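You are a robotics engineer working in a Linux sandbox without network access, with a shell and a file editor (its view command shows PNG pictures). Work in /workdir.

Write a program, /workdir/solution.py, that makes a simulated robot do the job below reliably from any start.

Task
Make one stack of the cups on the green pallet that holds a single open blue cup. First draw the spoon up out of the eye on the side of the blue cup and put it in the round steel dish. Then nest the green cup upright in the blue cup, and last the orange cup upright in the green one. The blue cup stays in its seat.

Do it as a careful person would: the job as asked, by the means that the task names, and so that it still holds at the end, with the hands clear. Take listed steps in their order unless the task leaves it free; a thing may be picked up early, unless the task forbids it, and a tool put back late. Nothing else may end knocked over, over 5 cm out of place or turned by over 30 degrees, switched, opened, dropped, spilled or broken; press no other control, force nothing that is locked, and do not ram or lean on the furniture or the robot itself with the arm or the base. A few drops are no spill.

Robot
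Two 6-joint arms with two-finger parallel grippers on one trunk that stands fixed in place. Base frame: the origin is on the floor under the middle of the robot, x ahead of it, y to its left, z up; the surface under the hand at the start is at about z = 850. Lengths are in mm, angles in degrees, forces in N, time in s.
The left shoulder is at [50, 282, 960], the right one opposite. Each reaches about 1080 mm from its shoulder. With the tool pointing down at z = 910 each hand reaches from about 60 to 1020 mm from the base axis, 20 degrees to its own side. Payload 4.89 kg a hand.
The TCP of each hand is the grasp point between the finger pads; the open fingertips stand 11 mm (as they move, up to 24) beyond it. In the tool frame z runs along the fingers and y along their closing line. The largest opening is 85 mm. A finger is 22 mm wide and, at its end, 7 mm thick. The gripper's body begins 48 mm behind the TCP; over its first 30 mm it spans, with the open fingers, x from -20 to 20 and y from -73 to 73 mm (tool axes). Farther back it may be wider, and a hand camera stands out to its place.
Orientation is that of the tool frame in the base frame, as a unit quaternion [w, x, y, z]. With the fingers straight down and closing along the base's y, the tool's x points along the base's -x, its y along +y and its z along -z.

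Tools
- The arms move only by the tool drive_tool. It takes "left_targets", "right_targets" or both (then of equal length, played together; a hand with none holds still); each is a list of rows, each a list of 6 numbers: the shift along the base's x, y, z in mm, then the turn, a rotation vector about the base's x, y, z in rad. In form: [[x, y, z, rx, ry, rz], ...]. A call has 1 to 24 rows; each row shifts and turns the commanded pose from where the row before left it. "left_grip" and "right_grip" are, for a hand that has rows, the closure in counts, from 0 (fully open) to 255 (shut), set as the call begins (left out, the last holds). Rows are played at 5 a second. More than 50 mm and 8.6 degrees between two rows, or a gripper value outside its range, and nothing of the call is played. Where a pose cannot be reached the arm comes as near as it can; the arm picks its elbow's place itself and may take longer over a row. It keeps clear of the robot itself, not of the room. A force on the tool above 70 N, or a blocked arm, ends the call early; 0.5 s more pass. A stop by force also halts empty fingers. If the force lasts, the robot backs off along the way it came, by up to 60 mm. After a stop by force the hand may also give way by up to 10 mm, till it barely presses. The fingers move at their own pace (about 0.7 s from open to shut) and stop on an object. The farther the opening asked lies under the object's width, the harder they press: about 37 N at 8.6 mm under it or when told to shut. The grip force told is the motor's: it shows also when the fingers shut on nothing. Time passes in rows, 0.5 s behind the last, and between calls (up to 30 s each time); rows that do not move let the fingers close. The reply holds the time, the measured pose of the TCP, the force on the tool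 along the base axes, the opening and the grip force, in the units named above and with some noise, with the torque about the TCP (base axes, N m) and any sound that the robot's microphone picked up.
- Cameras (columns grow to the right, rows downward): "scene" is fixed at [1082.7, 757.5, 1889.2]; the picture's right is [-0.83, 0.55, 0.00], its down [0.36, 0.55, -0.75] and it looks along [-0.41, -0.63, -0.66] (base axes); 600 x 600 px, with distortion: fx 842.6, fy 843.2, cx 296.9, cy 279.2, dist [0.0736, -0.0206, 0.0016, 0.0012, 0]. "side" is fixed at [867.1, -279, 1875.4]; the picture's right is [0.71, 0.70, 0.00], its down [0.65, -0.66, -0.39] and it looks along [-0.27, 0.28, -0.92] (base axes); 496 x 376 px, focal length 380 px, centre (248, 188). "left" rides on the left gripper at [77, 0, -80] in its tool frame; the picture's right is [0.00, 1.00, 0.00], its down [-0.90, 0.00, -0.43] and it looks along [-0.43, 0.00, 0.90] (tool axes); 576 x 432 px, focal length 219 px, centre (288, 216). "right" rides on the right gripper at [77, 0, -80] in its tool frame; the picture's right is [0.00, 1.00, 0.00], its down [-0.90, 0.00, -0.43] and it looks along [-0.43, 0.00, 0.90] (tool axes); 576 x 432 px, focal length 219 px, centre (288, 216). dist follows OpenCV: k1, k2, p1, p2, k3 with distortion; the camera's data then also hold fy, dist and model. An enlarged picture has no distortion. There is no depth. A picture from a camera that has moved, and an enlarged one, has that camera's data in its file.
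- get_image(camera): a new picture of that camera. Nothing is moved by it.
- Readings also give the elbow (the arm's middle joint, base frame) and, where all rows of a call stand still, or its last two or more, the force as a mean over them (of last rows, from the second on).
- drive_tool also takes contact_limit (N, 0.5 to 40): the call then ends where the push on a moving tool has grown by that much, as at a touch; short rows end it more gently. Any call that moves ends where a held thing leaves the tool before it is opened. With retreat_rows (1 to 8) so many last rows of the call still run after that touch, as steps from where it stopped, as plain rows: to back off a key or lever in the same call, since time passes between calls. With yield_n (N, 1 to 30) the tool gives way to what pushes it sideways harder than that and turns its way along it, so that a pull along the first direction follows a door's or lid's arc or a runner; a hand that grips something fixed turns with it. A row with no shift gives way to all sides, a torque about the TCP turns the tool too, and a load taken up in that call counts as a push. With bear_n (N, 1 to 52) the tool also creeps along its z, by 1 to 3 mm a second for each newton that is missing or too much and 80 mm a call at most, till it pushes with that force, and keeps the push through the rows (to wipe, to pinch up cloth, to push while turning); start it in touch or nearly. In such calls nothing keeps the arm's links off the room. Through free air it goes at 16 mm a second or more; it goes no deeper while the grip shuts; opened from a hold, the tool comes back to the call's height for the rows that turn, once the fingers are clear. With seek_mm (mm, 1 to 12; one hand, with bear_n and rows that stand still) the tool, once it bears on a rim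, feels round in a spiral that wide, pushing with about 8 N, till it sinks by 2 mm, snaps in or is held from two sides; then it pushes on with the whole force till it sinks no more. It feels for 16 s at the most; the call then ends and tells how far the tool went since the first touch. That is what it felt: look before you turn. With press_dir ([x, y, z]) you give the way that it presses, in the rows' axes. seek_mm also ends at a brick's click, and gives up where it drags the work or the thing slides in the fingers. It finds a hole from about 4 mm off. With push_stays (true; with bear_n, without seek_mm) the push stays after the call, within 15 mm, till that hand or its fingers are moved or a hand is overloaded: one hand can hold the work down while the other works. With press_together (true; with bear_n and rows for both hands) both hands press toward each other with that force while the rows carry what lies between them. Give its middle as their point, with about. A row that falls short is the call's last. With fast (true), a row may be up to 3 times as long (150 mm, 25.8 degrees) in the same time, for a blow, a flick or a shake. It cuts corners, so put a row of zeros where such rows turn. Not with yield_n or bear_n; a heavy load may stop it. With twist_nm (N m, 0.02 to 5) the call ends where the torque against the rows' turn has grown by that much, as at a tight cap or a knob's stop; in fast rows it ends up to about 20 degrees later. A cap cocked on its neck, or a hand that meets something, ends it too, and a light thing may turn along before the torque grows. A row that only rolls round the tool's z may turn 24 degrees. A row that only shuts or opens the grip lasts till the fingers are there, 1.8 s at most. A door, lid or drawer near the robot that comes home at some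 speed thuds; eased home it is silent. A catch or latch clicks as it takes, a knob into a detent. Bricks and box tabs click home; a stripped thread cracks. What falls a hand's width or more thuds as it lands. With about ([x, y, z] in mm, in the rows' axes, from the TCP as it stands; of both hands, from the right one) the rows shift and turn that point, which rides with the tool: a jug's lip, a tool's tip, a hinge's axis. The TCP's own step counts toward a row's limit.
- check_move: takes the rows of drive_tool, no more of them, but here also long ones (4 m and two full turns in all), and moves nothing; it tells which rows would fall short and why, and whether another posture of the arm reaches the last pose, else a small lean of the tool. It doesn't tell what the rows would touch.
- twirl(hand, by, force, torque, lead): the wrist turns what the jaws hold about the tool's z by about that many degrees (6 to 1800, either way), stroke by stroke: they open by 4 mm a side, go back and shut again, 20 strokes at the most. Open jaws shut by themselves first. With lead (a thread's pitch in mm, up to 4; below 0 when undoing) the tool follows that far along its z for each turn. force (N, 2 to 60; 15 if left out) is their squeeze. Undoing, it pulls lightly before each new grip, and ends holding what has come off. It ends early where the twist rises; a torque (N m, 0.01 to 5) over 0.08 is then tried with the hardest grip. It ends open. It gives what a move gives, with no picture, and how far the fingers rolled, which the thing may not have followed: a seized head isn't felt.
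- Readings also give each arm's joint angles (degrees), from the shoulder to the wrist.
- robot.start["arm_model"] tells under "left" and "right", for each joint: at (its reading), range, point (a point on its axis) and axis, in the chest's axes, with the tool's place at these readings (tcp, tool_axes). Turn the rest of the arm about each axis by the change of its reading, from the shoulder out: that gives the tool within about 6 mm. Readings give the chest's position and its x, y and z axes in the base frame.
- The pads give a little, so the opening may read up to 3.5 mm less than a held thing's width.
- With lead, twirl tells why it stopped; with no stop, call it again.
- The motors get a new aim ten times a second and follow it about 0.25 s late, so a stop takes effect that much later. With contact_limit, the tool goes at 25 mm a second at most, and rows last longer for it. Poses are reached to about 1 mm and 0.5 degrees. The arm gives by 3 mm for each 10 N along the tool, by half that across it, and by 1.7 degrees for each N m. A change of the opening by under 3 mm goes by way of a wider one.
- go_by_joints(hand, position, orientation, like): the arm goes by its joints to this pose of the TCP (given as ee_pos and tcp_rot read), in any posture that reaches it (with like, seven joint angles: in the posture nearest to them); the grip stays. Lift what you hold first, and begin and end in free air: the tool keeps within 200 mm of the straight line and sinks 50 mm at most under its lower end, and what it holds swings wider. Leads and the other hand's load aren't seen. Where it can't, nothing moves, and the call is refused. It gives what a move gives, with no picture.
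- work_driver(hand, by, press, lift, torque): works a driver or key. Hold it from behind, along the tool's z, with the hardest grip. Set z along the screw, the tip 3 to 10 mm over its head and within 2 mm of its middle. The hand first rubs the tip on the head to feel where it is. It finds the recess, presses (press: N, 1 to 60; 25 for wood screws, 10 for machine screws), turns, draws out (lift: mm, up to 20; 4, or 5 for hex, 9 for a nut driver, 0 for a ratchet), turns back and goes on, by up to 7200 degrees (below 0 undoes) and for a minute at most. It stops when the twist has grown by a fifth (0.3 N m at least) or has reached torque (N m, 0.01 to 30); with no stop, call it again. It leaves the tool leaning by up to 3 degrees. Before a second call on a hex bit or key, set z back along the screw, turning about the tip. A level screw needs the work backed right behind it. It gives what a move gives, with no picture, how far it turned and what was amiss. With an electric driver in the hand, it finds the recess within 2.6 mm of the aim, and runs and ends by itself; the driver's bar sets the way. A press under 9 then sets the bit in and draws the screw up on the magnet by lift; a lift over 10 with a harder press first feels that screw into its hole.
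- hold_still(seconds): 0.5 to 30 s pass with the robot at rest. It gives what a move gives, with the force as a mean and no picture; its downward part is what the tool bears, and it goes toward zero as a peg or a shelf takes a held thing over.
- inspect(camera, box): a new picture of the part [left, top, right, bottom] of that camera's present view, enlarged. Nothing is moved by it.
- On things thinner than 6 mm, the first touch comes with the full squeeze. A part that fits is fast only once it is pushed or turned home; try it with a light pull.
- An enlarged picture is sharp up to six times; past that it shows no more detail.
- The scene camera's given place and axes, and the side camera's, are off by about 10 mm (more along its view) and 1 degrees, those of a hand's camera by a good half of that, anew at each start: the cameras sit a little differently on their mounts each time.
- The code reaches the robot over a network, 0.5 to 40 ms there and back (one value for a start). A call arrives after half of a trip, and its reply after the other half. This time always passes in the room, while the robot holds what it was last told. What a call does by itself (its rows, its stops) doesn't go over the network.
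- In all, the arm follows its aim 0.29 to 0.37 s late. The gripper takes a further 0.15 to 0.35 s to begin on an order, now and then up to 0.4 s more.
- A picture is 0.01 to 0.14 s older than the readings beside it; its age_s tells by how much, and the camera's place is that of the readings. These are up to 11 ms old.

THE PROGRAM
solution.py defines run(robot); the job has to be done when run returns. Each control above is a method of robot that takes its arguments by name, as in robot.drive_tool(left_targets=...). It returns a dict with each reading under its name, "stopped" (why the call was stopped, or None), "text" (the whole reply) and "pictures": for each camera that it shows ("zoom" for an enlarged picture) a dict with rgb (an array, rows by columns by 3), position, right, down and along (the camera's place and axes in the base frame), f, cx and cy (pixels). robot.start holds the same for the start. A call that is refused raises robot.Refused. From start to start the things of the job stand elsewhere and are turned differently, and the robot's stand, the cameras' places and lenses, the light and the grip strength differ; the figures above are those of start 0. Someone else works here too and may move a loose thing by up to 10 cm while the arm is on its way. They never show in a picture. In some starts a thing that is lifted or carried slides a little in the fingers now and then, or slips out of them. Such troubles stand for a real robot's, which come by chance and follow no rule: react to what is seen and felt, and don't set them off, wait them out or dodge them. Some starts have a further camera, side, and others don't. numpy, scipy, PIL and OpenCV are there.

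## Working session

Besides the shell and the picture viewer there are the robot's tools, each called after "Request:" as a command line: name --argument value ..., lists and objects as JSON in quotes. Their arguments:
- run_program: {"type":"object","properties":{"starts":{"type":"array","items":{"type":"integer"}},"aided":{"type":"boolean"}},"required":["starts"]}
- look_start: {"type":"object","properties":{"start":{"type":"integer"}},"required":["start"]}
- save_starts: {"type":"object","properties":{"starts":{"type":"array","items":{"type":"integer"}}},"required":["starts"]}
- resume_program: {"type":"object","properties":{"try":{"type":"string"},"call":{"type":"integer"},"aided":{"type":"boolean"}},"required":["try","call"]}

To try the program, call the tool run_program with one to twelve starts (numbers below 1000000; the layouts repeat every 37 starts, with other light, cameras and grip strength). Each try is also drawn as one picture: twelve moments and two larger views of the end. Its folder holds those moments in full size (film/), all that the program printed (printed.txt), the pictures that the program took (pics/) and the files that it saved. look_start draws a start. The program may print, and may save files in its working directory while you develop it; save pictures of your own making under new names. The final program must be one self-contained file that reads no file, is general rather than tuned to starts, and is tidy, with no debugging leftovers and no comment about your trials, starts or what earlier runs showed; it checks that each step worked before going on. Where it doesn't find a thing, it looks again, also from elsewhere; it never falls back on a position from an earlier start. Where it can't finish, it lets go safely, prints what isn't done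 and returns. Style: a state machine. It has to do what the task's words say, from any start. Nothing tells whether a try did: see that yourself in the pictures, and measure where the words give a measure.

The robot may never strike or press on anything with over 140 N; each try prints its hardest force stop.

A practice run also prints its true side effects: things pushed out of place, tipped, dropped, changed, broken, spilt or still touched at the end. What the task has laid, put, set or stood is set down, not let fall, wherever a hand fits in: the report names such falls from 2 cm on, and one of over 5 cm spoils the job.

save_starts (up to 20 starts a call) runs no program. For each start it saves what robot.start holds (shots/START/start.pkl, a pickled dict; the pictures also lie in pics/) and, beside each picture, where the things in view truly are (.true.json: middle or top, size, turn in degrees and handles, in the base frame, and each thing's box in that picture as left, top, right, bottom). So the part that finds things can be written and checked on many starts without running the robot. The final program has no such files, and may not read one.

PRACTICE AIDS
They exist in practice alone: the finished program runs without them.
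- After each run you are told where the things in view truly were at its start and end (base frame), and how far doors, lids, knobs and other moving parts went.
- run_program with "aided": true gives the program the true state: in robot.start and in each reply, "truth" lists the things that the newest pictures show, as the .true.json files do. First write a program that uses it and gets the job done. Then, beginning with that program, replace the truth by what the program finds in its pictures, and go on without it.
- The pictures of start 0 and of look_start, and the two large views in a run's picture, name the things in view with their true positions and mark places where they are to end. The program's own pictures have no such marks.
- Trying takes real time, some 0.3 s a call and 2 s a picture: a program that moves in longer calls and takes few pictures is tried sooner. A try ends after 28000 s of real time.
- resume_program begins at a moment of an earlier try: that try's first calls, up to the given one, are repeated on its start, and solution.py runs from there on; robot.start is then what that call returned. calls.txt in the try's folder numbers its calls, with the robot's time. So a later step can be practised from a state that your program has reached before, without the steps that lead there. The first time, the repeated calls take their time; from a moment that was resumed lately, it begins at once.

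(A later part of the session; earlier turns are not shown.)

```bash
cd /workdir && cat src/c_see.py
```

```text
# ---------------------------------------------------------------- colours

def colour_mask(picture, colour):
    """The pixels of a colour, after the picture has been balanced on its bright grey parts."""
    rgb = cv2.blur(picture.rgb.astype(np.float32), (2, 2), anchor=(0, 0)) / 255
    some = rgb[::4, ::4].reshape(-1, 3)
    grey = some[np.argsort(some.min(axis=1))[int(0.7 * len(some)):]]
    tint = np.median(grey / np.maximum(grey.mean(axis=1, keepdims=True), 0.01), axis=0)
    hue, saturation, value = cv2.split(cv2.cvtColor(rgb / np.clip(tint, 0.8, 1.2), cv2.COLOR_RGB2HSV))
    low, high, least = COLOURS[colour]
    mask = ((hue > low) & (hue < high) & (saturation > least) & (value > 0.08)).astype(np.uint8)
    return cv2.morphologyEx(mask, cv2.MORPH_OPEN, np.ones((3, 3), np.uint8))


def work_area(height, step):
    x, y = np.meshgrid(np.arange(140.0, 1120, step), np.arange(-640.0, 640, step))
    return np.dstack([x, y, np.full(x.shape, height)])


def coverage(picture, colour, grid, blur):
    """For each grid point the share of its surroundings that has this colour in the picture."""
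    mask = colour_mask(picture, colour).astype(np.float32)
    return gaussian_filter(picture.sample(mask, grid) * picture.shows(grid), blur / length(grid[0, 1] - grid[0, 0]))


def peaks(score, grid, least, apart=90):
    """The separate high places of a score map, highest first."""
    score, found = score.copy(), []
    while score.max() > least and len(found) < 3:
        found.append(grid[np.unravel_index(score.argmax(), score.shape)])
        score[length(grid - found[-1]) < apart] = 0
    return found


def cup_spots(pictures, colour, table, least=0.3):
    """Where the coloured part of a cup may be, whether it stands or lies."""
    grid = work_area(table + (70 if colour == "blue" else 38), 5)
    votes = sum(np.minimum(coverage(picture, colour, grid, 20), 0.5) for picture in pictures)
    if colour == "blue":
        votes *= sum(coverage(picture, "lime", grid, 50) for picture in pictures) > 0.2
    return peaks(gaussian_filter(votes, 2), grid, least)


def pallet_cells(pictures, table):
    """Points that cover the pallets."""
    grid = work_area(table + 25, 5)
    seen = sum(picture.shows(grid) for picture in pictures)
    votes = sum(coverage(picture, "lime", grid, 12) > 0.2 for picture in pictures)
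    return grid[::4, ::4][((votes > 0.55 * seen) & (seen > 1))[::4, ::4]]


# ---------------------------------------------------------------- outlines

def log_image(picture, blur):
    return cv2.GaussianBlur(np.log(picture.rgb.astype(np.float32) + 25), (0, 0), max(blur, 0.5))


def edge_field(image, faint):
    """Each pixel's edge as a complex number with twice the angle of its normal, of size up to 1."""
    rows, columns = np.gradient(image, axis=(0, 1))
    slope = columns + 1j * rows
    return np.mean(slope ** 2, axis=2) / (np.mean(np.abs(slope) ** 2, axis=2) + faint ** 2)


def outline_fit(picture, curves, blur):
    """How well curves in the room, each a row of points, lie on the picture's edges: 1 at best."""
    blur *= picture.pixels_per_mm(curves[0, 0])
    edges = edge_field(log_image(picture, blur), 0.025 / blur)
    middles = (curves[:, 1:] + curves[:, :-1]) / 2
    found = picture.sample(np.dstack([edges.real, edges.imag]), middles) @ (1, 1j) * picture.shows(middles)
    along = np.diff(picture.project(curves) @ (1, 1j), axis=1)
    return -np.mean(np.real(found * np.exp(-2j * np.angle(along))), axis=1)


class Patch:
    """The edges of a picture, laid out on a plane."""

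    def __init__(self, picture, centre, half, step, axes=np.eye(3), faint=0.02):
        line = np.arange(-round(half / step), round(half / step) + 1) * step
        self.grid = centre + line[None, :, None] * axes[:, 0] + line[:, None, None] * axes[:, 1]
        self.step = step
        image = picture.sample(log_image(picture, 0.5 * step * picture.pixels_per_mm(centre)), self.grid)
        edges = edge_field(cv2.GaussianBlur(image, (0, 0), 0.7), faint)
        self.edges = (edges * picture.shows(self.grid)).astype(np.complex64)

    def match(self, *curves):
        """How well curves, each a row of complex points in mm, fit when shifted to each grid point: 1 at best."""
        points = np.concatenate([(curve[1:] + curve[:-1]) / 2 for curve in curves]) / self.step
        along = np.concatenate([np.diff(curve) for curve in curves])
        half = int(np.abs(points).max()) + 2
        kernel = np.zeros((2 * half + 1, 2 * half + 1), np.complex64)
        cells = np.round(points.imag).astype(int) + half, np.round(points.real).astype(int) + half
        np.add.at(kernel, cells, -along ** 2 / np.abs(along) / np.abs(along).sum())
        return sum(cv2.filter2D(part(self.edges).copy(), -1, part(kernel).copy(), borderType=cv2.BORDER_CONSTANT)
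                   for part in (np.real, np.imag))

    def best(self, score, within):
        """The highest score not farther than this from the patch's middle, and its place."""
        middle = len(score) // 2
        score[length(self.grid - self.grid[middle, middle]) > within] = -1
        index = np.unravel_index(score.argmax(), score.shape)
        return score[index], self.grid[index]


def ring(radius):
    return radius * np.exp(1j * np.linspace(0, 2 * np.pi, 241))


def ring_spots(pictures, centre, half, radius):
    """Where a level ring at the centre's height shows in several pictures whose places are only roughly known."""
    score = 0
    for picture in pictures:
        patch = Patch(picture, centre, half, radius / 18, faint=0.05)
        score = score + cv2.dilate(np.maximum(patch.match(ring(radius)), 0) ** 2, np.ones((5, 5)))
    return peaks(gaussian_filter(score, 1.5), patch.grid, 0.3)


def bare_cells(pictures, table):
    """Points around which the table looks empty."""
    votes, seen = 0, 0
    for picture in pictures:
        patch = Patch(picture, at_height(WORK_MIDDLE, table), 480, 4.0, faint=0.05)
        shown = picture.shows(patch.grid)
        votes = votes + shown * (cv2.blur(np.abs(patch.edges), (21, 21)) < 0.03)
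        seen = seen + shown
    return patch.grid[::10, ::10][(votes > 0.45 * seen)[::10, ::10]]


def find_dish(picture, guess, within):
    """The middle of the dish's rim, or None."""
    patch = Patch(picture, guess, DISH_RADIUS + within + 5, 1.5, faint=0.03)
    score, centre = patch.best(patch.match(ring(DISH_RADIUS), ring(DISH_RADIUS - 3)), within)
    return centre if score > 0.4 else None


def mouth_edge(picture, rim, axis, width):
    """Pixels on the edge where the dark inside of a cup ends at its bright rim."""
    radii = MOUTH_RADIUS + np.arange(-width - 1, width + 1, 0.1)
    spokes = circle(np.zeros(3), axis, 1.0, 90)
    grid = rim + spokes[:, None] * radii[:, None]
    image = np.log(picture.rgb.astype(np.float32).mean(axis=2) + 10)
    strip = gaussian_filter1d(picture.sample(image, grid), 0.7, axis=0, mode="wrap")
    rise = gaussian_filter1d(strip, 3.5, axis=1, order=1)[:, 10:-10] * 10
    strong = np.maximum(0.4 * rise.max(axis=1, keepdims=True), 0.03)
    crest = (rise[:, 1:-1] > strong) & (rise[:, 1:-1] >= rise[:, :-2]) & (rise[:, 1:-1] >= rise[:, 2:])
    points = grid[np.arange(len(grid)), crest.argmax(axis=1) + 11]
    return picture.project(points[crest.any(axis=1) & picture.shows(points)])


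def mouth_misfit(picture, pixels, rim, axis=UP):
    return length(picture.on_plane(pixels, rim, axis) - rim) - MOUTH_RADIUS


def fit_mouth(picture, rim, axis, may_tilt=False):
    """Refine a cup's pose on its mouth. Returns the share of the mouth that fits, the rim, the axis and the pixels."""
    for width in (4.0, 2.5, 2.0):
        pixels = mouth_edge(picture, rim, axis, width)
        if len(pixels) < 20:
            return 0.0, rim, axis, pixels
        sideways = plane_axes(axis)[:, :2] / 57.3 * may_tilt

        def misfit(x):
            return np.append(mouth_misfit(picture, pixels, rim + x[:3], unit(axis + sideways @ x[3:])), x / 30)

        x = least_squares(misfit, np.zeros(5), loss="cauchy", f_scale=0.3).x
        rim, axis = rim + x[:3], unit(axis + sideways @ x[3:])
    good = np.abs(mouth_misfit(picture, pixels, rim, axis)) < 0.7
    return good.sum() / 90, rim, axis, pixels[good]


def find_mouth(picture, guess, within, depths=(0,), axis=UP, may_tilt=False):
    """Search for an open cup near a guess, at several depths along its axis, and fit it."""
    patches = [Patch(picture, guess + depth * axis, RIM_RADIUS + within + 5, 1.0, plane_axes(axis)) for depth in depths]
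    tries = [patch.best(patch.match(ring(MOUTH_RADIUS), ring(RIM_RADIUS)), within) for patch in patches]
    tries.sort(key=lambda found: -found[0])
    return max((fit_mouth(picture, rim, axis, may_tilt) for _, rim in tries[:3]), key=lambda fit: fit[0])


def fit_mount(sightings, rim):
    """The camera's mount and the rim's middle that explain one standing cup in several pictures."""

    def misfit(x):
        errors = []
        for picture, pixels in sightings:
            picture.set_mount(x[:6])
            errors.append(mouth_misfit(picture, pixels, x[6:9]) - x[9])
        return np.concatenate(errors + [x[:3] / 20, x[3:6] / 2, x[9:] * 2])

    result = least_squares(misfit, np.r_[np.zeros(6), rim, 0], loss="soft_l1", f_scale=0.3)
    return result.x[:6], result.x[6:9], np.median(np.abs(misfit(result.x)))


def polyline(corners, spacing=1.0):
    corners = np.array(corners)
    reach = np.append(0, np.cumsum(np.abs(np.diff(corners))))
    return np.interp(np.arange(0, reach[-1], spacing), reach, corners)


def mirrored(half):
    """A curve that is even about the real axis, from its one half."""
    return polyline(list(half) + list(np.conj(half))[::-1])


def eye_fit(picture, rim, azimuths):
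    """How well the top of a cup's eye, with its slot, fits at these azimuths."""
    outward, sideways = heading(azimuths)[:, None], heading(azimuths + 90)[:, None]
    return np.mean([outline_fit(picture, rim - EYE_DEPTH * UP + curve.real[:, None] * outward
                                + curve.imag[:, None] * sideways, 0.6)
                    for curve in (mirrored(EYE_OUTLINE), mirrored(SLOT_OUTLINE))], axis=0)


def bowl_fit(picture, widest, azimuths, blur):
    """How well the bowl of the standing spoon fits, given the middle of its widest part and where it faces."""
    curve = mirrored(BOWL_OUTLINE)
    sideways = heading(azimuths + 90)[..., None, :]
    return outline_fit(picture, widest[:, None] + curve.real[:, None] * UP + curve.imag[:, None] * sideways, blur)


def find_lying_spoon(picture, centre, within):
    """The score, the middle and the heading (toward the bowl) of the best fit of a spoon on a level surface."""
    bowl = mirrored(BOWL_OUTLINE) - SPOON_MIDDLE
    handle = mirrored(NECK_AND_HANDLE) - SPOON_MIDDLE

    def search(patch, angles, within):
        spins = np.exp(1j * np.radians(angles))
        scores = (np.minimum(patch.match(bowl * spin), patch.match(handle * spin)) for spin in spins)
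        return max(((*patch.best(score, within), angle) for score, angle in zip(scores, angles)), key=lambda fit: fit[0])

    _, middle, angle = search(Patch(picture, centre, within + 60, 1.6, faint=0.04), np.arange(0, 360, 4), within)
    return search(Patch(picture, middle, 70, 0.8, faint=0.03), angle + np.arange(-4, 5), 6)


def band_shape(picture, rim, axis, corner, shape, scale):
    """The coloured band of a cup as the picture would show it, on a scaled cutting of the picture."""
    spokes = circle(np.zeros(3), axis, 1.0, 16)
    depths = np.array([0, BAND_DEPTH, BAND_DEPTH, CUP_HEIGHT])[:, None, None]
    radii = np.array([RIM_RADIUS, BAND_RADIUS + 2, BAND_RADIUS, BOTTOM_RADIUS])[:, None, None]
    rings = (picture.project(rim - depths * axis + radii * spokes) - corner) * scale
    rings = np.clip(rings * 16, -2e4, 2e4).astype(np.int32)
    image = np.zeros(shape, np.uint8)
    cv2.fillConvexPoly(image, cv2.convexHull(rings[2:].reshape(-1, 2)), 255, cv2.LINE_AA, 4)
    depth = (rim - picture.position) @ axis
    if not BAND_DEPTH < depth < CUP_HEIGHT:
        cover = rings[:2] if depth <= BAND_DEPTH else rings[3]
        cv2.fillConvexPoly(image, cv2.convexHull(cover.reshape(-1, 2)), 0, cv2.LINE_AA, 4)
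    return image


def fit_cup(pictures, colour, guess):
    """The overlap (1 at best), rim and axis of the cup that explains its colour in pictures from several sides."""
    cuttings = []
    for picture in pictures:
        scale = 0.6 / picture.pixels_per_mm(guess)
        corner = picture.project(guess) - 80 / scale
        mask = cv2.blur(colour_mask(picture, colour) * 255, (int(1 / scale) | 1,) * 2)
        mask = cv2.warpAffine(mask, scale * np.column_stack([np.eye(2), -corner]), (160, 160))
        cuttings.append((picture, corner, scale, cv2.morphologyEx(mask, cv2.MORPH_CLOSE, np.ones((7, 7)))))

    def cup(x, start):
        axis = unit(start + plane_axes(start)[:, :2] @ x[3:] / 57.3)
        return x[:3] + 58 * axis, axis

    def misfit(x, start):
        overlaps = []
        for picture, corner, scale, mask in cuttings:
            shape = band_shape(picture, *cup(x, start), corner, mask.shape, scale)
            overlaps.append(cv2.sumElems(cv2.min(shape, mask))[0] / (cv2.sumElems(cv2.max(shape, mask))[0] + 1))
        return 1 - np.mean(overlaps)

    def improve(x, start, size, rounds):
        simplex = x + size * np.vstack([np.zeros(5), np.diag([1, 1, 0.6, 1.5, 1.5])])
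        result = minimize(misfit, x, (start,), "Nelder-Mead", options={"initial_simplex": simplex, "maxfev": rounds})
        return result.fun, result.x, start

    middle = np.append(guess, (0, 0))
    starts = [UP, -UP] + list(heading(np.arange(0, 360, 45)) + np.tan(np.radians(WALL_TAPER)) * UP)
    fits = sorted((improve(middle, unit(start), 12, 90) for start in starts), key=lambda fit: fit[0])
    error, x, start = min((improve(x, start, 5, 250) for _, x, start in fits[:3]), key=lambda fit: fit[0])
    return (1 - error, *cup(x, start))
```

```bash
cd /workdir && cat src/d_motion.py
```

```text
# ---------------------------------------------------------------- arms and free space

class Arm:
    """One arm: its readings, its reach, its moves and its camera."""

    def __init__(self, robot, name):
        self.robot, self.name = robot, name
        self.side = 1.0 if name == "left" else -1.0
        self.base = np.add(robot.start["chest position"], robot.start["arm_model"][name]["point"][0])
        self.reply = robot.start
        self.mount = np.zeros(6)
        self.calibrated = False

    @property
    def pose(self):
        w, x, y, z = self.reply[self.name + "_tcp_rot"]
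        return np.array(self.reply[self.name + "_ee_pos"], float), Rotation.from_quat([x, y, z, w]).as_matrix()

    @property
    def opening(self):
        return self.reply[self.name + "_gripper_width"]

    @property
    def gripping(self):
        """Whether the fingers press on something between them."""
        return self.opening > 1.0 and self.reply[self.name + "_grasp_force"] > 2.0

    def distance_to(self, pose):
        return length(pose[0] - self.pose[0])

    def posture(self, position, rotation):
        """Shoulder azimuth, stretch, wrist pitch, wrist roll and the two wrist points of tool poses."""
        x, z = rotation[..., 0], rotation[..., 2]
        wrist = position - WRIST_BEHIND_TCP * z
        span = wrist - self.base
        offset = np.arcsin(np.minimum(SHOULDER_OFFSET / length(flat(span)), 1.0))
        azimuth = bearing(span) + self.side * np.degrees(offset)
        ahead = heading(azimuth)
        link = unit(np.cross(z, np.cross(UP, ahead)))
        inner = span - WRIST_LINK * link
        stretch = np.hypot(dot(inner, ahead), inner[..., 2])
        pitch = np.degrees(np.arctan2(link[..., 2], dot(link, ahead)))
        roll = np.degrees(np.arctan2(dot(np.cross(x, link), z), -dot(link, x)))
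        return azimuth, stretch, pitch, roll, wrist, self.base + inner

    def strain(self, position, rotation):
        """Zero for easy poses, growing toward the limits of the arm and infinite beyond them."""
        azimuth, stretch, pitch, roll, wrist, _ = self.posture(position, rotation)
        twist = 90 - angle_between(rotation[..., 2], heading(azimuth + 90))
        measures = {"stretch": stretch, "pitch": pitch, "roll": roll, "twist": twist,
                    "crossing": -self.side * azimuth, "wrist ahead": wrist[..., 0]}
        strain = 0.0
        for name, value in measures.items():
            lowest, low, high, highest, weight = ARM_RANGES[name]
            beyond = weight * np.abs(value - np.clip(value, low, high))
            strain = strain + np.where((value > lowest) & (value < highest), beyond, np.inf)
        return strain

    def spheres(self, position, rotation, opening, load=()):
        """Spheres (x, y, z, radius) that cover the hand, its load and the wrist at tool poses."""
        half, tip = opening / 2, FINGERTIP - 12.5 * (opening / WIDE_OPEN) ** 2
        finger = [(x, half + 4, tip - back, 6.5) for x in (-5.5, 5.5) for back in (6.5, 18, 30)]
        finger += [(0, half + 15, tip - 54, 18), (0, half / 2 + 30, -62, 21)]
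        body = [(0, 0, -85, 40), (0, 0, -125, 48), (0, 0, -170, 48), (82, 0, -92, 30), (55, 0, -125, 25)]
        parts = np.vstack([finger, np.multiply(finger, (1, -1, 1, 1)), body, *load])
        centres = position[..., None, :] + parts[:, :3] @ np.swapaxes(rotation, -1, -2)
        wrist = np.stack(self.posture(position, rotation)[4:], axis=-2)
        radii = np.broadcast_to(np.append(parts[:, 3], (65, 65))[:, None], centres.shape[:-2] + (len(parts) + 2, 1))
        return np.concatenate([np.concatenate([centres, wrist], axis=-2), radii], axis=-1)

    def line(self, goal, step):
        """Positions and rotations along a straight line. The tool turns the way round that the wrist allows."""
        position, rotation = self.pose
        begin, end = self.posture(position, rotation), self.posture(*goal)
        yaw = (end[0] - end[3]) - (begin[0] - begin[3])
        rest = Rotation.from_matrix(turn(UP, -yaw) @ goal[1] @ rotation.T).as_rotvec()
        angle = abs(yaw) + np.degrees(length(rest))
        share = np.linspace(0, 1, int(np.ceil(max(self.distance_to(goal) / step, angle / 8, 1))) + 1)
        rotations = turn(UP, yaw * share) @ Rotation.from_rotvec(np.outer(share, rest)).as_matrix() @ rotation
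        return position + np.outer(share, goal[0] - position), rotations

    def steps(self, poses):
        """The shift and the turn from each pose to the next, beginning where the tool is."""
        positions, rotations = stacked([self.pose] + poses)
        turns = Rotation.from_matrix(rotations[1:] @ np.swapaxes(rotations[:-1], 1, 2)).as_rotvec()
        return np.hstack([np.diff(positions, axis=0), turns])

    def reaches(self, poses):
        some = [poses[index] for index in np.unique(np.linspace(0, len(poses) - 1, MOST_ROWS).round().astype(int))]
        return "fall short" not in self.robot.check_move(**{self.name + "_targets": self.steps(some).tolist()})["text"]

    def follow(self, poses, opening=None, rest=1, **options):
        """Drive through these poses, with rows at rest in the end. True if the last pose was reached."""
        rows = []
        for step in self.steps(poses):
            count = int(np.ceil(max(length(step[:3]) / 42, np.degrees(length(step[3:])) / 8.4) - 1e-4))
            rows += [(step / count).tolist() for _ in range(count)]
        rows += [[0.0] * 6] * rest
        if opening is not None:
            options[self.name + "_grip"] = int(np.clip(round(255 - 3 * opening), 0, 255))
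        for first in range(0, len(rows), MOST_ROWS):
            self.reply = self.robot.drive_tool(**{self.name + "_targets": rows[first:first + MOST_ROWS]}, **options)
            if self.reply["stopped"]:
                return False
        return self.distance_to(poses[-1]) < 14 and turn_size(self.pose[1], poses[-1][1]) < 7

    def move(self, goal, step, **options):
        return self.follow(list(zip(*self.line(goal, step))), **options)

    def shift(self, offset, step, **options):
        return self.move((self.pose[0] + offset, self.pose[1]), step, **options)

    def grip(self, opening):
        self.follow([self.pose], opening, rest=4)

    def picture(self):
        return Picture(self.robot.get_image(camera=self.name)["pictures"][self.name], self.mount)

    def close_up(self, centre, radius):
        """An enlarged picture of a ball-shaped region."""
        position, rotation = self.pose
        local = ((centre - position) @ rotation - CAMERA_PLACE) @ CAMERA_AXES
        corners = local + radius * np.vstack([circle(np.zeros(3), unit(local), 1.1), unit(local)])
        view = self.robot.start["pictures"][self.name]
        size = np.array(view["rgb"].shape[1::-1])
        pixels = (view["cx"], view["cy"]) + view["f"] * corners[:, :2] / np.maximum(corners[:, 2:], 10)
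        low = np.clip(pixels.min(axis=0), 0, size - SMALLEST_BOX)
        high = np.clip(pixels.max(axis=0), low + SMALLEST_BOX, size)
        reply = self.robot.inspect(camera=self.name, box=[int(value) for value in (*low, *high)])
        return Picture(reply["pictures"]["zoom"], self.mount)


class Room:
    """The table and the things on it, each as upright cylinders (x, y, radius, top)."""

    def __init__(self):
        self.table = TABLE_ABOUT
        self.things = {}

    def put(self, name, centres, radius, height):
        """Note a thing, with its height above the table."""
        centres = np.reshape(centres, (-1, 3))
        self.things[name] = np.column_stack([centres[:, :2], np.full((len(centres), 2), (radius, self.table + height))])

    def remove(self, name):
        self.things.pop(name, None)

    def gaps(self, spheres, ignore):
        """Sideways and upward distances from the middles of spheres to every cylinder."""
        table = 0, 0, FAR, 0 if "table" in ignore else self.table
        cylinders = np.vstack([table] + [thing for name, thing in self.things.items() if name not in ignore])
        apart = np.hypot(spheres[..., :1] - cylinders[:, 0], spheres[..., 1:2] - cylinders[:, 1])
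        return apart - cylinders[:, 2], spheres[..., 2:3] - cylinders[:, 3]

    def clearance(self, spheres, ignore=()):
        """The least distance of a set of spheres from the things, below zero where they overlap."""
        aside, above = self.gaps(spheres, ignore)
        outside = np.hypot(np.maximum(aside, 0), np.maximum(above, 0))
        return np.min(outside + np.minimum(np.maximum(aside, above), 0) - spheres[..., 3:], axis=(-1, -2))

    def lift_needed(self, spheres, margin):
        aside, above = self.gaps(spheres, ())
        square = (spheres[..., 3:] + margin) ** 2 - np.maximum(aside, 0) ** 2
        lift = np.where(square > 0, np.sqrt(np.abs(square)) - above, 0)
        return np.maximum(lift.max(axis=(-1, -2)), 0)

    def cost(self, arm, poses, opening, ignore=()):
        """How hard it is for the arm to go through these poses: infinite if it cannot."""
        strain = arm.strain(*stacked(poses)).max()
        spheres = arm.spheres(*stacked(poses), opening)
        if not np.isfinite(strain) or np.min(spheres[..., 2] - spheres[..., 3]) < self.table - 5:
            return np.inf
        gap = self.clearance(spheres, ("table", arm.name, *ignore)).min()
        roll = abs(arm.posture(*poses[0])[3] - arm.posture(*arm.pose)[3])
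        return strain + 4 * max(30 - gap, 0) + 20 * max(5 - gap, 0) + 0.1 * roll if gap > -25 else np.inf

    def route(self, arm, goal, opening, load):
        """The cheapest free path to a pose, round things or over them, or None. A load is carried low."""
        step = 25 if load else 40
        straight, rotations = arm.line(goal, step)
        if load:
            straight[1:-1, 2] = straight[:, 2].min()
        index = np.arange(len(straight))
        aside = np.outer(np.sin(np.pi * index / index[-1]), unit(np.cross(UP, straight[-1] - straight[0])))
        slope = np.abs(np.subtract.outer(index, index)) * 1.2 * step
        best, lowest = None, np.inf
        for margin, risk in ((25, 0), (12, 130), (4, 210)):
            for swerve in (0, 50, -50, 100, -100, 150, -150) if risk < lowest else ():
                positions = straight + swerve * aside
                least = positions[:, 2] + self.lift_needed(arm.spheres(positions, rotations, opening, load), margin)
                positions[:, 2] = np.max(least - slope, axis=1)
                lift = positions[:, 2] - straight[:, 2]
                strain = arm.strain(positions[1:], rotations[1:]).max()
                cost = risk + abs(swerve) / 3 + lift.mean() + lift.max() + strain / 2
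                if cost < lowest:
                    best, lowest = list(zip(positions, rotations)) + [goal], cost
        return best

    def travel(self, arm, poses, opening=None, load=()):
        """Go through free air to the first pose, provided that the arm could go on to the others. True if it went."""
        path = self.route(arm, poses[0], max(arm.opening, opening or 0), load)
        if path is None or not arm.reaches(path + poses[1:]):
            return False
        arrived = arm.follow(path, opening, rest=2)
        require(not load or arm.gripping, "the load has slipped out of the fingers")
        require(arrived, f"the {arm.name} hand did not get where it was sent")
        return True

    def viewpoints(self, arm, target, toward, distance, roll, within):
        """Free tool poses whose camera sees the target, past the fingers, from about this direction; best first."""
        directions = np.vstack([toward, UP] + [skyward(np.arange(0, 360, 20.0), up) for up in (78, 64, 50, 36)])
        spins = turn(UP, np.arange(0, 360, 15.0))
        wanted, firmness = (arm.posture(*arm.pose)[3], 0.2) if roll is None else (roll, 1.0)
        options = []
        for direction in directions[angle_between(directions, toward) < within]:
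            sight_line = np.array([(*(target + reach * direction), 20) for reach in range(110, distance, 20)])
            bias = 4 * angle_between(direction, toward) + 150 * (self.clearance(sight_line) < 0)
            for across in (0, 24, -24):
                rotations = plane_axes(-direction) @ spins @ plane_axes(line_of_sight(across)).T
                positions = target + distance * direction - rotations @ CAMERA_PLACE
                cost = (bias + arm.strain(positions, rotations) + abs(across) / 2
                        + firmness * np.abs(arm.posture(positions, rotations)[3] - wanted)
                        + np.maximum(angle_between(rotations[..., 2], -UP) - 30, 0))
                options += [(cost[i], positions[i], rotations[i]) for i in np.flatnonzero(np.isfinite(cost))]
        for _, position, rotation in sorted(options, key=lambda option: option[0]):
            spheres = arm.spheres(position, rotation, WIDE_OPEN)
            if self.clearance(spheres) > 25 and np.min(spheres[:, 2] - spheres[:, 3]) > self.table + 105:
                yield position, rotation

    def face(self, arm, target, toward, distance, roll=None, within=50):
        """Bring the open hand's camera to a viewpoint of the target. True if it got there."""
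        poses = islice(self.viewpoints(arm, target, toward, distance, roll, within), 10)
        return any(self.travel(arm, [pose], WIDE_OPEN) for pose in poses)


def line_of_sight(across=0.0):
    """A direction in the tool frame in which the hand's camera sees past the fingers."""
    return CAMERA_AXES @ unit(np.array([np.tan(np.radians(across)), -0.28, 1.0]))
```

```bash
cd /workdir && sed -n 1,290p src/e_job.py
```

```text
# ---------------------------------------------------------------- grips

class HeldCup:
    """A cup in the hand: its rim and axis in the tool frame, and the opening that lets it go."""

    def __init__(self, pose, rim, axis, release):
        self.rim, self.axis, self.release = (rim - pose[0]) @ pose[1], axis @ pose[1], release
        self.spheres = [(*(self.rim - depth * self.axis), radius) for depth, radius in ((25, 48), (50, 38), (70, 32))]

    def cup(self, pose):
        return pose[0] + pose[1] @ self.rim, pose[1] @ self.axis

    def pose(self, bottom, side, lean=0.0):
        """The tool pose that has the cup's bottom here, with the hand on this side and the cup leaning toward it."""
        axis = skyward(side, 90 - lean)
        rotation = frame(axis, heading(side)) @ frame(self.axis, -WRIST_BEHIND_TCP * UP - self.rim).T
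        return bottom + CUP_HEIGHT * axis - rotation @ self.rim, rotation


class HeldSpoon:
    """The spoon in the hand: points along it, the tool pose that lays it at the origin, and the releasing opening."""

    def __init__(self, pose, points, laying, release):
        self.spheres = [(*((point - pose[0]) @ pose[1]), 12) for point in points]
        self.laying, self.release = laying, release

    def pose(self, floor, side):
        """The tool pose that lays the spoon's middle here, turned to this side."""
        return floor + turn(UP, side) @ self.laying[0], turn(UP, side) @ self.laying[1]


def pinch_pose(rim, axis, azimuth, camera_side):
    """One finger inside the cup and one outside, both along its wall."""
    outward = frame(axis, heading(azimuth))[:, 0]
    z = -(axis * cos(WALL_TAPER) + outward * sin(WALL_TAPER))
    return rim + 39.2 * outward + (PINCH_DEPTH - FINGERTIP) * z, frame(z, camera_side * np.cross(axis, outward))


def body_pose(rim, axis, depth, slant, roll):
    """The fingers across a lying cup, slanting from its axis, with the camera on the side of its mouth."""
    above = turn(axis, roll) @ frame(axis, UP)[:, 0]
    z = -(axis * cos(slant) + above * sin(slant))
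    return rim - depth * axis - 6 * z, frame(z, axis)


def bowl_pose(widest, z, x):
    """The pads on the two edges of the spoon's bowl."""
    rotation = frame(z, x)
    return widest + rotation @ (3.0, 0.0, 14 - FINGERTIP), rotation


def handle_pose(tips, azimuth, lean):
    """The fingertips on a level surface, on both sides of a handle that points along this azimuth."""
    rotation = frame(-skyward(azimuth, 90 - lean), heading(azimuth))
    return tips + 11 * abs(sin(lean)) * UP - FINGERTIP * rotation[:, 2], rotation


# ---------------------------------------------------------------- the job

Plan = namedtuple("Plan", "cost arm poses opening choice")


class Job:
    """The state machine. Each state is the method of its name and returns the next state."""

    def __init__(self, robot):
        self.robot = robot
        self.arms = [Arm(robot, "left"), Arm(robot, "right")]
        self.arm = None
        self.held = None
        self.room = Room()
        self.places = {}
        self.refuted = []
        self.tried = []
        self.bare = np.zeros((0, 3))
        self.depth_range = None
        self.seat = None
        self.spoon = None
        self.spoon_last_at = None
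        self.spoon_laid = False
        self.cup = None
        self.nested = 0

    def run(self):
        state = State.SURVEY
        for _ in range(MOST_STEPS):
            state = self.attempt(getattr(self, state.name.lower()))
            if state is State.DONE:
                break
        self.attempt(self.unload)
        for arm in sorted(self.arms, key=lambda arm: arm is not self.arm):
            self.attempt(self.rest, arm)
        left = ["the spoon is not in the dish"] * (not self.spoon_laid)
        left += [f"the {colour} cup is not nested" for colour in STACK_ORDER[self.nested:]]
        print(f"Not done: {'; '.join(left)}." if left else "Done: the spoon is in the dish and the cups are stacked.")

    def attempt(self, step, *arguments):
        try:
            return step(*arguments)
        except (Trouble, self.robot.Refused) as trouble:
            print(f"{step.__name__}: {trouble}")
            return getattr(trouble, "then", State.RECOVER)

    def recover(self):
        if isinstance(self.held, HeldSpoon):
            self.spoon_last_at = self.arm.pose[0]
        self.unload()
        return State.SURVEY

    # ------------------------------------------------------------ shared steps

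    @property
    def colour(self):
        """The colour of the cup whose turn it is."""
        return STACK_ORDER[self.nested]

    @property
    def top(self):
        """The middle of the stack's highest rim."""
        return self.places["blue"]

    def note(self, name, point):
        """Remember where the top of a thing is."""
        self.places[name] = point
        height = point[2] - self.room.table + 28 * (name == "blue" and not self.spoon_laid)
        self.room.put(name, point, DISH_RADIUS + 2 if name == "dish" else EYE_REACH, height)

    def rest(self, arm):
        place = np.multiply(REST_PLACE, (1, arm.side, 1))
        if arm.name not in self.room.things:
            require(self.room.travel(arm, [(place, TOOL_DOWN)], WIDE_OPEN), f"the {arm.name} arm cannot get clear")
            self.room.put(arm.name, place, 100, 800)

    def use(self, arm, calibrate=True):
        """Work with this arm from now on, while the other one rests."""
        for other in self.arms:
            if other is not arm:
                self.rest(other)
        self.arm = arm
        self.room.remove(arm.name)
        if calibrate and not arm.calibrated:
            self.calibrate()

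    def look(self, target, toward, distance, radius, roll=None):
        require(self.room.face(self.arm, target, toward, distance, roll), "there is no free place to look from")
        return self.arm.close_up(target, radius)

    def calibrate(self):
        """Find how the hand's camera sits on its mount, from five views of the stack's rim."""
        inward, rim, sightings = bearing(self.arm.base - self.top), self.top, []
        for azimuth, elevation, distance, roll in CALIBRATION_VIEWS:
            picture = self.look(rim, skyward(inward + azimuth, elevation), distance, 85, roll)
            share, seen, _, pixels = find_mouth(picture, rim, 40, np.arange(-24, 25, 6))
            if share > 0.7:
                rim = seen
                sightings.append((picture, pixels))
        if not sightings and self.seat is None:
            self.refuted.append(("blue", self.places.pop("blue")))
        require(len(sightings) >= 4, "the rim of the stack is not seen from enough sides")
        mount, rim, error = fit_mount(sightings, rim)
        require(error < 0.25, "the views of the stack do not agree")
        self.arm.mount, self.arm.calibrated = mount, True
        if self.seat is None:
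            self.seat = rim
            self.room.table = rim[2] - CUP_HEIGHT - SEAT_HEIGHT
            self.note("blue", rim)

    def plan(self, arm, poses, opening, ignore, cost, choice):
        """A way to do a step. It costs more with the other arm, or where a grasp has been tried before."""
        cost += self.room.cost(arm, poses, opening, ignore) + 100 * (arm is not self.arm)
        if self.held is None:
            cost += 200 * sum(length(poses[1][0] - position) < 15 and turn_size(poses[1][1], rotation) < 12
                              for position, rotation in self.tried)
        return Plan(cost, arm, poses, opening, choice)

    def begin(self, plans, complaint, then=State.RECOVER):
        """Go to the first pose of the cheapest plan that the arm can carry out, and return that plan."""
        for plan in sorted((plan for plan in plans if np.isfinite(plan.cost)), key=lambda plan: plan.cost)[:30]:
            self.use(plan.arm)
            opening, load = (None, self.held.spheres) if self.held else (plan.opening, ())
            if self.room.travel(plan.arm, plan.poses, opening, load):
                self.tried += [] if self.held else [plan.poses[1]]
                return plan
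        raise Trouble(complaint, then)

    def check_load(self):
        require(self.held is None or self.arm.gripping, "the load has slipped out of the fingers")

    def feel_toward(self, pose, force):
        """Move slowly until the pose is reached or something is touched. Returns the distance that is left."""
        if self.arm.move(pose, 5, contact_limit=force) and self.arm.distance_to(pose) > 1.5:
            self.arm.move(pose, 5, contact_limit=force)
        self.check_load()
        return self.arm.distance_to(pose)

    def lift(self, held):
        """Lift what the fingers have gripped, and ease it away from what stands beside it."""
        self.held = held
        position, rotation = self.arm.pose
        sideways = np.vstack([np.zeros(3), 15 * heading(np.arange(0, 360, 30))])
        spheres = self.arm.spheres(position + sideways + 15 * UP, rotation[None], self.arm.opening, held.spheres)
        room = np.minimum(self.room.clearance(spheres, ["table"]), 10) - 0.1 * length(sideways)
        self.arm.shift(sideways[room.argmax()] + 28 * UP, 7, rest=0)
        self.check_load()

    def let_go(self, opening, distance):
        self.held = None
        self.arm.grip(opening)
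        self.arm.move(backed_off(self.arm.pose, distance), 10)

    def unload(self):
        """Lower what the hand may still hold until it rests, open the fingers and draw them back."""
        if self.held:
            if self.arm.gripping:
                self.arm.shift((self.room.table + 25 - self.arm.pose[0][2]) * UP, 5, contact_limit=4)
            self.let_go(self.held.release, 50)

    # ------------------------------------------------------------ looking over the table

    def survey(self):
        wanted = {"blue", "dish", *STACK_ORDER[self.nested:]}
        pictures = []
        for sweep in SWEEPS:
            for arm in sorted(self.arms, key=lambda arm: arm is not self.arm):
                self.use(arm, calibrate=False)
                for eye, target in np.multiply(sweep, (1, arm.side, 1)):
                    rotation = frame(target - eye, -UP) @ frame(line_of_sight(), np.eye(3)[0]).T
                    if self.room.travel(arm, [(eye - rotation @ CAMERA_PLACE, rotation)], WIDE_OPEN):
                        pictures.append(arm.picture())
            self.map_room(pictures)
            if wanted <= set(self.places):
                break
        require("blue" in self.places, "no open blue cup is seen on a pallet")
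        return State.CHECK_STACK if self.spoon_laid else State.FIND_SPOON

    def map_room(self, close):
        table = self.room.table
        pictures = close + [Picture(self.robot.get_image(camera=name)["pictures"][name])
                            for name in ("scene", "side") if name in self.robot.start["pictures"]]
        for name in ("blue",) * (self.seat is None) + ("dish",) + STACK_ORDER[self.nested:]:
            self.places.pop(name, None)
            self.room.remove(name)
            if name == "dish":
                spots = ring_spots(pictures, at_height(WORK_MIDDLE, table + DISH_HEIGHT), 640, DISH_RADIUS - 1)
            else:
                height = table + CUP_HEIGHT + SEAT_HEIGHT * (name == "blue")
                spots = [at_height(spot, height) for spot in cup_spots(pictures, name, table)]
            spots.sort(key=lambda spot: sum(name == wrong and length(spot - at) < 60 for wrong, at in self.refuted))
            if spots:
                rims = [] if name == "dish" else ring_spots(close, spots[0], 100, MOUTH_RADIUS + 1)
                self.note(name, next((rim for rim in rims if length(rim - spots[0]) < 55), spots[0]))
        pallets = pallet_cells(pictures, table)
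        self.room.put("pallets", pallets, 15, PALLET_HEIGHT)
        if self.seat is None and "blue" in self.places:
            far = max([self.top[0] + 150] + [cell[0] for cell in pallets if length(cell - self.top) < 260])
            self.depth_range = min(point[0] for point in self.places.values()), far
            self.room.put("rail", (far + 20 + FAR, 0, 0), FAR, 110)
            self.room.put("machines", (far + 90 + FAR, 0, 0), FAR, 600)
        self.bare = bare_cells(close or pictures, table)

    # ------------------------------------------------------------ the spoon

    def find_spoon(self):
        require("dish" in self.places, "the steel dish is not seen")
        between = (self.top + self.places["dish"]) / 2
        self.use(min(self.arms, key=lambda arm: length(arm.base - between) - 120 * arm.calibrated))
        if self.spoon_last_at is not None and self.spoon_in_dish():
            return State.CHECK_STACK
        if self.spoon_in_eye():
            return State.DRAW_SPOON
        centre = at_height(self.top if self.spoon_last_at is None else self.spoon_last_at, self.room.table + 4)
        for shift in sorted(product((0, -220, 220, -440), (0, -220, 220), (0,)), key=length):
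            place = centre + shift
            if place[0] < self.depth_range[1] and self.room.face(self.arm, place, UP, 360):
                score, middle, _ = find_lying_spoon(self.arm.picture(), place, 170)
                if score > 0.35 and middle[0] < self.depth_range[1] and self.room.face(self.arm, middle, UP, 230):
                    score, *self.spoon = find_lying_spoon(self.arm.close_up(middle, 85), middle, 25)
                    if score > 0.5:
                        return State.FETCH_SPOON
        raise Trouble("the spoon is not seen")

    def spoon_in_eye(self):
        picture = self.look(self.top, UP, 200, 85)
        share, rim, _, _ = find_mouth(picture, self.top, 40, (-4, 0, 4))
        require(share > 0.6, "the rim of the blue cup is not seen")
        self.note("blue", at_height(rim, self.top[2]))
        azimuths = np.arange(0, 360, 1.5)
        places = self.top + BOWL_FROM_AXIS * heading(azimuths) + BOWL_ABOVE_RIM * UP
        best = np.argmax(eye_fit(picture, self.top, azimuths) + bowl_fit(picture, places, azimuths, 0.8))
        azimuth = azimuths[best]
```

```bash
cd /workdir && sed -n 290,560p src/e_job.py
```

```text
        azimuth = azimuths[best]
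        picture = self.look(places[best], skyward(azimuth, 35), 170, 50)
        shifts = np.mgrid[-7:7:0.4, -6:9:0.4].reshape(2, -1).T
        places = places[best] + shifts @ np.array([heading(azimuth + 90), UP])
        scores = bowl_fit(picture, places, azimuth, 0.5)
        self.spoon = places[scores.argmax()], azimuth
        return scores.max() > 0.35

    def spoon_in_dish(self):
        picture = self.measure_dish()
        floor = self.places["dish"] + (DISH_FLOOR + 4 - DISH_HEIGHT) * UP
        self.spoon_laid = find_lying_spoon(picture, floor, 52)[0] > 0.4
        return self.spoon_laid

    def measure_dish(self):
        picture = self.look(self.places["dish"], UP, 280, 130)
        centre = find_dish(picture, self.places["dish"], 50)
        if centre is None:
            self.refuted.append(("dish", self.places["dish"]))
        require(centre is not None, "the dish is not where it was")
        self.note("dish", centre)
        return picture

    def draw_spoon(self):
        """Take the standing spoon by the edges of its bowl and draw it out along its handle."""
        widest, azimuth = self.spoon
        self.measure_dish()
        along = skyward(azimuth, 90 - HANDLE_SLOPE)
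        plans = []
        for arm, slant in product(self.arms, (35, 25, 45, 15)):
            grasp = bowl_pose(widest, -skyward(azimuth, 90 - slant), heading(azimuth))
            poses = [backed_off(grasp, 45), grasp, (grasp[0] + 90 * along, grasp[1])]
            plans.append(self.plan(arm, poses, 44, ["blue"], 6 * abs(slant - 35), slant))
        _, arm, (_, grasp, drawn), opening, slant = self.begin(plans, "no arm can take hold of the spoon")
        if self.feel_toward(grasp, 5) < 4:
            arm.grip(BOWL_WIDTH - 4)
        if not arm.gripping or abs(arm.opening - BOWL_WIDTH) > 3:
            self.let_go(opening, 45)
            raise Trouble("the fingers did not close on the edges of the spoon's bowl", State.FIND_SPOON)
        laying = bowl_pose(np.array([34.0, 0.0, 18.0]), -skyward(0, 97 - slant), -heading(0))
        self.held = HeldSpoon(grasp, [widest - reach * along for reach in (25, 50, 80)], laying, 42)
        require(arm.move(drawn, 7) and arm.gripping, "the spoon did not come up out of the eye")
        return State.LAY_SPOON

    def fetch_spoon(self):
        """Pick the spoon up by its handle from where it lies on the table."""
        middle, azimuth = self.spoon
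        middle = at_height(middle, self.room.table)
        plans = []
        for arm, along, back, lean, opening in product(self.arms, (5, -20, -42), (0, 180), range(-30, 31, 15), (26, 16)):
            grasp = handle_pose(middle + along * heading(azimuth), azimuth + back, lean)
            laying = handle_pose(along * heading(0) + 2 * UP, back, lean)
            cost = 1.5 * abs(lean) + abs(along - 5) + 4 * (26 - opening)
            plans.append(self.plan(arm, [backed_off(grasp, 55), grasp], opening, [], cost, laying))
        _, arm, (_, grasp), opening, laying = self.begin(plans, "no arm can take hold of the spoon where it lies")
        if self.feel_toward(backed_off(grasp, -6), 4) < 14:
            arm.shift(UP, 5)
            arm.grip(0)
        if not arm.gripping or not 4.5 < arm.opening < 13:
            self.let_go(opening, 55)
            raise Trouble("the fingers did not close on the spoon's handle", State.FIND_SPOON)
        self.lift(HeldSpoon(grasp, [middle + reach * heading(azimuth) + 8 * UP for reach in (-48, -20, 20, 45)], laying, 20))
        return State.LAY_SPOON

    def lay_spoon(self):
        arm, blocked = self.arm, []
        for _ in range(6):
            dish, plans = self.places["dish"], []
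            for side in range(0, 360, 15):
                pose = self.held.pose(dish + (DISH_FLOOR - DISH_HEIGHT) * UP, side)
                cost = 0.3 * turn_size(pose[1], arm.pose[1]) + sum(300 * max(cos(side - at), 0) for at in blocked)
                plans.append(self.plan(arm, [raised(pose, 90), pose, backed_off(pose, 60)], 45, ["dish"], cost, side))
            _, _, (above, pose, _), _, side = self.begin(plans, "the hand has no room at the dish")
            centre = find_dish(arm.close_up(dish, 190), dish, 115)
            if centre is not None and length(centre - dish) > 5:
                self.note("dish", centre)
            elif self.feel_toward(raised(pose, -3), 5) < 22:
                self.spoon_last_at = dish
                self.let_go(self.held.release, 60)
                require(self.spoon_in_dish(), "the spoon is not seen in the dish")
                return State.CHECK_STACK
            else:
                blocked.append(side)
                arm.move(above, 10)
        raise Trouble("the spoon cannot be lowered into the dish")

    # ------------------------------------------------------------ the cups

    def check_stack(self):
        """Count the nested cups by the height of the stack's rim. A cup that sticks askew is taken again."""
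        self.use(min(self.arms, key=lambda arm: (not arm.calibrated, arm is not self.arm)))
        inward = bearing(self.arm.base - self.top)
        for toward in (skyward(inward, 68), skyward(inward + 70, 60), skyward(inward - 70, 60)):
            picture = self.look(self.top + 12 * UP, toward, 210, 100)
            share, rim, axis, _ = find_mouth(picture, at_height(self.top, self.seat[2]), 50, range(-6, 100, 6), UP, True)
            if share > 0.7:
                break
        require(share > 0.7, "the top of the stack is not seen")
        count = int(np.clip(round((rim[2] - self.seat[2]) / NEST_PITCH), 0, len(STACK_ORDER)))
        seated = abs(rim[2] - self.seat[2] - count * NEST_PITCH) < 6 and angle_between(axis, UP) < 6
        if not seated or count > self.nested + 1:
            require(rim[2] > self.top[2] + PINCH_DEPTH and self.nested < len(STACK_ORDER), "the stack stands askew")
            self.cup = rim, axis
            return State.PINCH_CUP
        self.nested = count
        self.note("blue", at_height(rim, self.seat[2] + count * NEST_PITCH))
        for colour in STACK_ORDER[:count]:
            self.room.remove(colour)
        return State.DONE if count == len(STACK_ORDER) else State.FIND_CUP

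    def find_cup(self):
        """Measure the next cup's place and axis by its colour, from two sides."""
        colour, table = self.colour, self.room.table
        require(colour in self.places, f"the {colour} cup is not seen")
        place = self.places[colour]
        self.use(min(self.arms, key=lambda arm: self.carry_cost(arm, place) - 40 * (arm is self.arm)))
        middle = at_height(place, table + 38)
        inward = bearing(self.arm.base - middle)
        spread = np.interp(length(flat(self.arm.base - middle)), (400, 750), (100, 45))
        pictures, misses = [], 0
        for toward in skyward(inward + spread * np.array([1, -1, 1.6, -1.6, 0, 2.2, -2.2]), 45):
            new = all(angle_between(toward, picture.position - middle) > 40 for picture in pictures)
            if new and self.room.face(self.arm, middle + 15 * UP, toward, 280, within=17):
                spots = [spot for spot in cup_spots([self.arm.picture()], colour, table, 0.06)
                         if length(spot - middle) < 170]
                misses += not spots
                if spots:
                    middle = spots[0]
                    pictures.append(self.arm.close_up(middle + 10 * UP, 105))
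            if len(pictures) == 2 or misses == 3:
                break
        if not pictures:
            self.refuted.append((colour, place))
        require(len(pictures) == 2, f"the {colour} cup is not seen from two sides")
        overlap, rim, axis = fit_cup(pictures, colour, middle)
        tilt = angle_between(axis, UP)
        standing = tilt < (16 if abs(rim[2] - table - CUP_HEIGHT) < 6 else 8)
        require(overlap > (0.4 if standing else 0.55), f"the {colour} cup's outline is not clear")
        self.cup = rim, UP if standing else axis
        self.note(colour, rim if tilt < 30 else at_height(rim - 40 * axis, max(rim[2] + 42, rim[2] - 95 * axis[2])))
        return State.PINCH_CUP if tilt < 30 else State.RAISE_CUP

    def carry_cost(self, arm, rim):
        """Roughly how hard it is for an arm to take a cup from here to the stack."""
        pinch = pinch_pose(rim, UP, bearing(arm.base - rim), 1)
        take = arm.strain(*raised(pinch, 50))
        path = self.nest_path(HeldCup(pinch, rim, UP, 20), bearing(arm.base - self.top), 16)
        return min(take, 2000) + min(arm.strain(*stacked(path)).max(), 1000) + length(arm.base - rim) / 20

    def pinch_cup(self):
        """Take the standing cup by its wall, away from its eye."""
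        arm, colour = self.arm, self.colour
        rim, axis = self.cup
        moved = f"the {colour} cup is not as it was seen"
        picture = self.look(rim, axis, 200, 90)
        share, rim, _, _ = find_mouth(picture, rim, 25, (-5, 0, 5), axis)
        require(share > 0.6, moved, State.FIND_CUP)
        azimuths = np.arange(0, 360, 2.0)
        eye = azimuths[eye_fit(picture, rim, azimuths).argmax()]
        plans = []
        for azimuth, camera_side in product(eye + np.arange(55, 306, 10), (1, -1)):
            pinch = pinch_pose(rim, axis, azimuth, camera_side)
            cost = angle_between(heading(azimuth), flat(arm.base - self.top)) / 5
            plans.append(self.plan(arm, [backed_off(pinch, 70), pinch], 26, [colour], cost, (azimuth, camera_side)))
        plan = self.begin(plans, f"the hand cannot pinch the {colour} cup")
        for distance in (42, 0):
            share, seen, _, _ = find_mouth(arm.close_up(rim, 75), rim, 15, (-4, 0, 4), axis)
            if share < 0.45 or length(seen - rim) > 5:
                arm.move(backed_off(arm.pose, 30), 15)
                raise Trouble(moved, State.FIND_CUP)
            short = self.feel_toward(backed_off(pinch_pose(seen, axis, *plan.choice), distance), 4)
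        if short < 8:
            arm.grip(0)
        if not arm.gripping or not 2.0 < arm.opening < 9.0:
            self.let_go(plan.opening, 70)
            raise Trouble(f"the fingers did not close on the wall of the {colour} cup", State.FIND_CUP)
        self.room.remove(colour)
        self.lift(HeldCup(arm.pose, seen, axis, 20))
        return State.NEST_CUP

    def raise_cup(self):
        """Take the lying cup round its body."""
        rim, axis = self.cup
        plans = []
        for arm, depth, slant, roll in product(self.arms, (58, 68), (67, 75), (0, 15, -15, 30, -30)):
            grasp = body_pose(rim, axis, depth, slant, roll)
            cost = (depth - 58) + 3 * (slant - 67) + abs(roll)
            plans.append(self.plan(arm, [backed_off(grasp, 70), grasp], WIDE_OPEN, [self.colour], cost, None))
        _, arm, (_, grasp), _, _ = self.begin(plans, f"no arm can take hold of the lying {self.colour} cup")
        if self.feel_toward(grasp, 4) < 10:
            arm.grip(52)
        if not arm.gripping or not 56 < arm.opening < 76:
            self.let_go(WIDE_OPEN, 70)
            raise Trouble(f"the fingers did not close round the {self.colour} cup", State.FIND_CUP)
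        self.room.remove(self.colour)
        self.lift(HeldCup(arm.pose, rim, axis, WIDE_OPEN))
        return State.SET_CUP_DOWN

    def set_cup_down(self):
        """Stand the held cup on a free part of the table, well away from the table's edge."""
        arm, held, near = self.arm, self.held, self.depth_range[0]
        spots = self.bare[(self.bare[:, 0] > near + 30) & (self.bare[:, 0] < self.top[0] - 60)]
        gaps = self.room.clearance(np.column_stack([spots, np.full(len(spots), EYE_REACH)])[:, None], ["table"])
        costs = (3 * np.maximum(90 - gaps, 0) + 0.3 * length(flat(spots - arm.pose[0])) + 0.4 * np.abs(spots[:, 1])
                 + np.maximum(near + 120 - spots[:, 0], 0))
        plans = []
        for index, side in product([index for index in np.argsort(costs) if gaps[index] > 20][:25], range(0, 360, 20)):
            pose = held.pose(at_height(spots[index], self.room.table), side)
            cost = costs[index] + 0.3 * turn_size(pose[1], arm.pose[1])
            plans.append(self.plan(arm, [raised(pose, 35), pose, backed_off(pose, 70)], held.release, [], cost, None))
        plan = self.begin(plans, "there is no free place to set the cup down")
        self.feel_toward(raised(plan.poses[1], -12), 3)
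        rim = held.cup(arm.pose)[0]
        self.let_go(held.release, 70)
        self.note(self.colour, rim)
        return State.FIND_CUP

    def nest_path(self, held, side, lean):
        """Tool poses that take a held cup from over the stack down to where the fingers near the stack's rim."""
        fingers = (held.rim - FINGERTIP * UP) @ held.axis
        deepest = CUP_HEIGHT - max(NEST_PITCH - 1, fingers + 2)
        return [held.pose(self.top - depth * UP, side, lean * np.clip((32 - depth) / 44, 0, 1))
                for depth in np.linspace(-14 - 28 * sin(lean), deepest, 18)]

    def nest_cup(self):
        arm = self.arm
        inward = bearing(arm.base - self.top)
        for _ in range(6):
            plans = [self.plan(arm, self.nest_path(self.held, inward + aside, lean), self.held.release, ["blue"],
                               abs(aside) / 4 + lean, (inward + aside, lean))
                     for aside, lean in product((0, 25, -25, 50, -50, 80, -80), (0, 8, 16))]
            plan = self.begin(plans, "the hand cannot bring the cup into the stack", State.SET_CUP_DOWN)
            if self.measure_hold() > 5:
                continue
            poses = self.nest_path(self.held, *plan.choice)
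            if arm.follow(poses[:10], contact_limit=4, rest=0):
                arm.follow(poses[10:], contact_limit=4)
            self.check_load()
            if arm.distance_to(poses[-1]) < 17:
                self.let_go(self.held.release, 45)
                self.room.put("blue", self.top, EYE_REACH, self.top[2] + NEST_PITCH - self.room.table)
                return State.CHECK_STACK
            arm.follow([pose for pose in poses[:0:-1] if pose[0][2] > arm.pose[0][2]] + poses[:1])
        raise Trouble("the cup does not go down into the stack", State.SET_CUP_DOWN)

    def measure_hold(self):
        """See how the cup sits in the fingers. Returns how far its rim or bottom has shifted."""
        rim, axis = self.held.cup(self.arm.pose)
        picture = self.arm.close_up(rim, 70)
        closing = self.arm.pose[1][:, 1]
        fits = [find_mouth(picture, rim, 16, (-15, -10, -5, 0, 5), turn(closing, tilt) @ axis, may_tilt=True)
                for tilt in (0, 10, -10)]
        share, seen, seen_axis, _ = max(fits, key=lambda fit: fit[0])
        if share < 0.45:
            return 0.0
        self.held = HeldCup(self.arm.pose, seen, seen_axis, self.held.release)
        return max(length(seen - rim), length(seen - rim - CUP_HEIGHT * (seen_axis - axis)))


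def run(robot):
    Job(robot).run()
```

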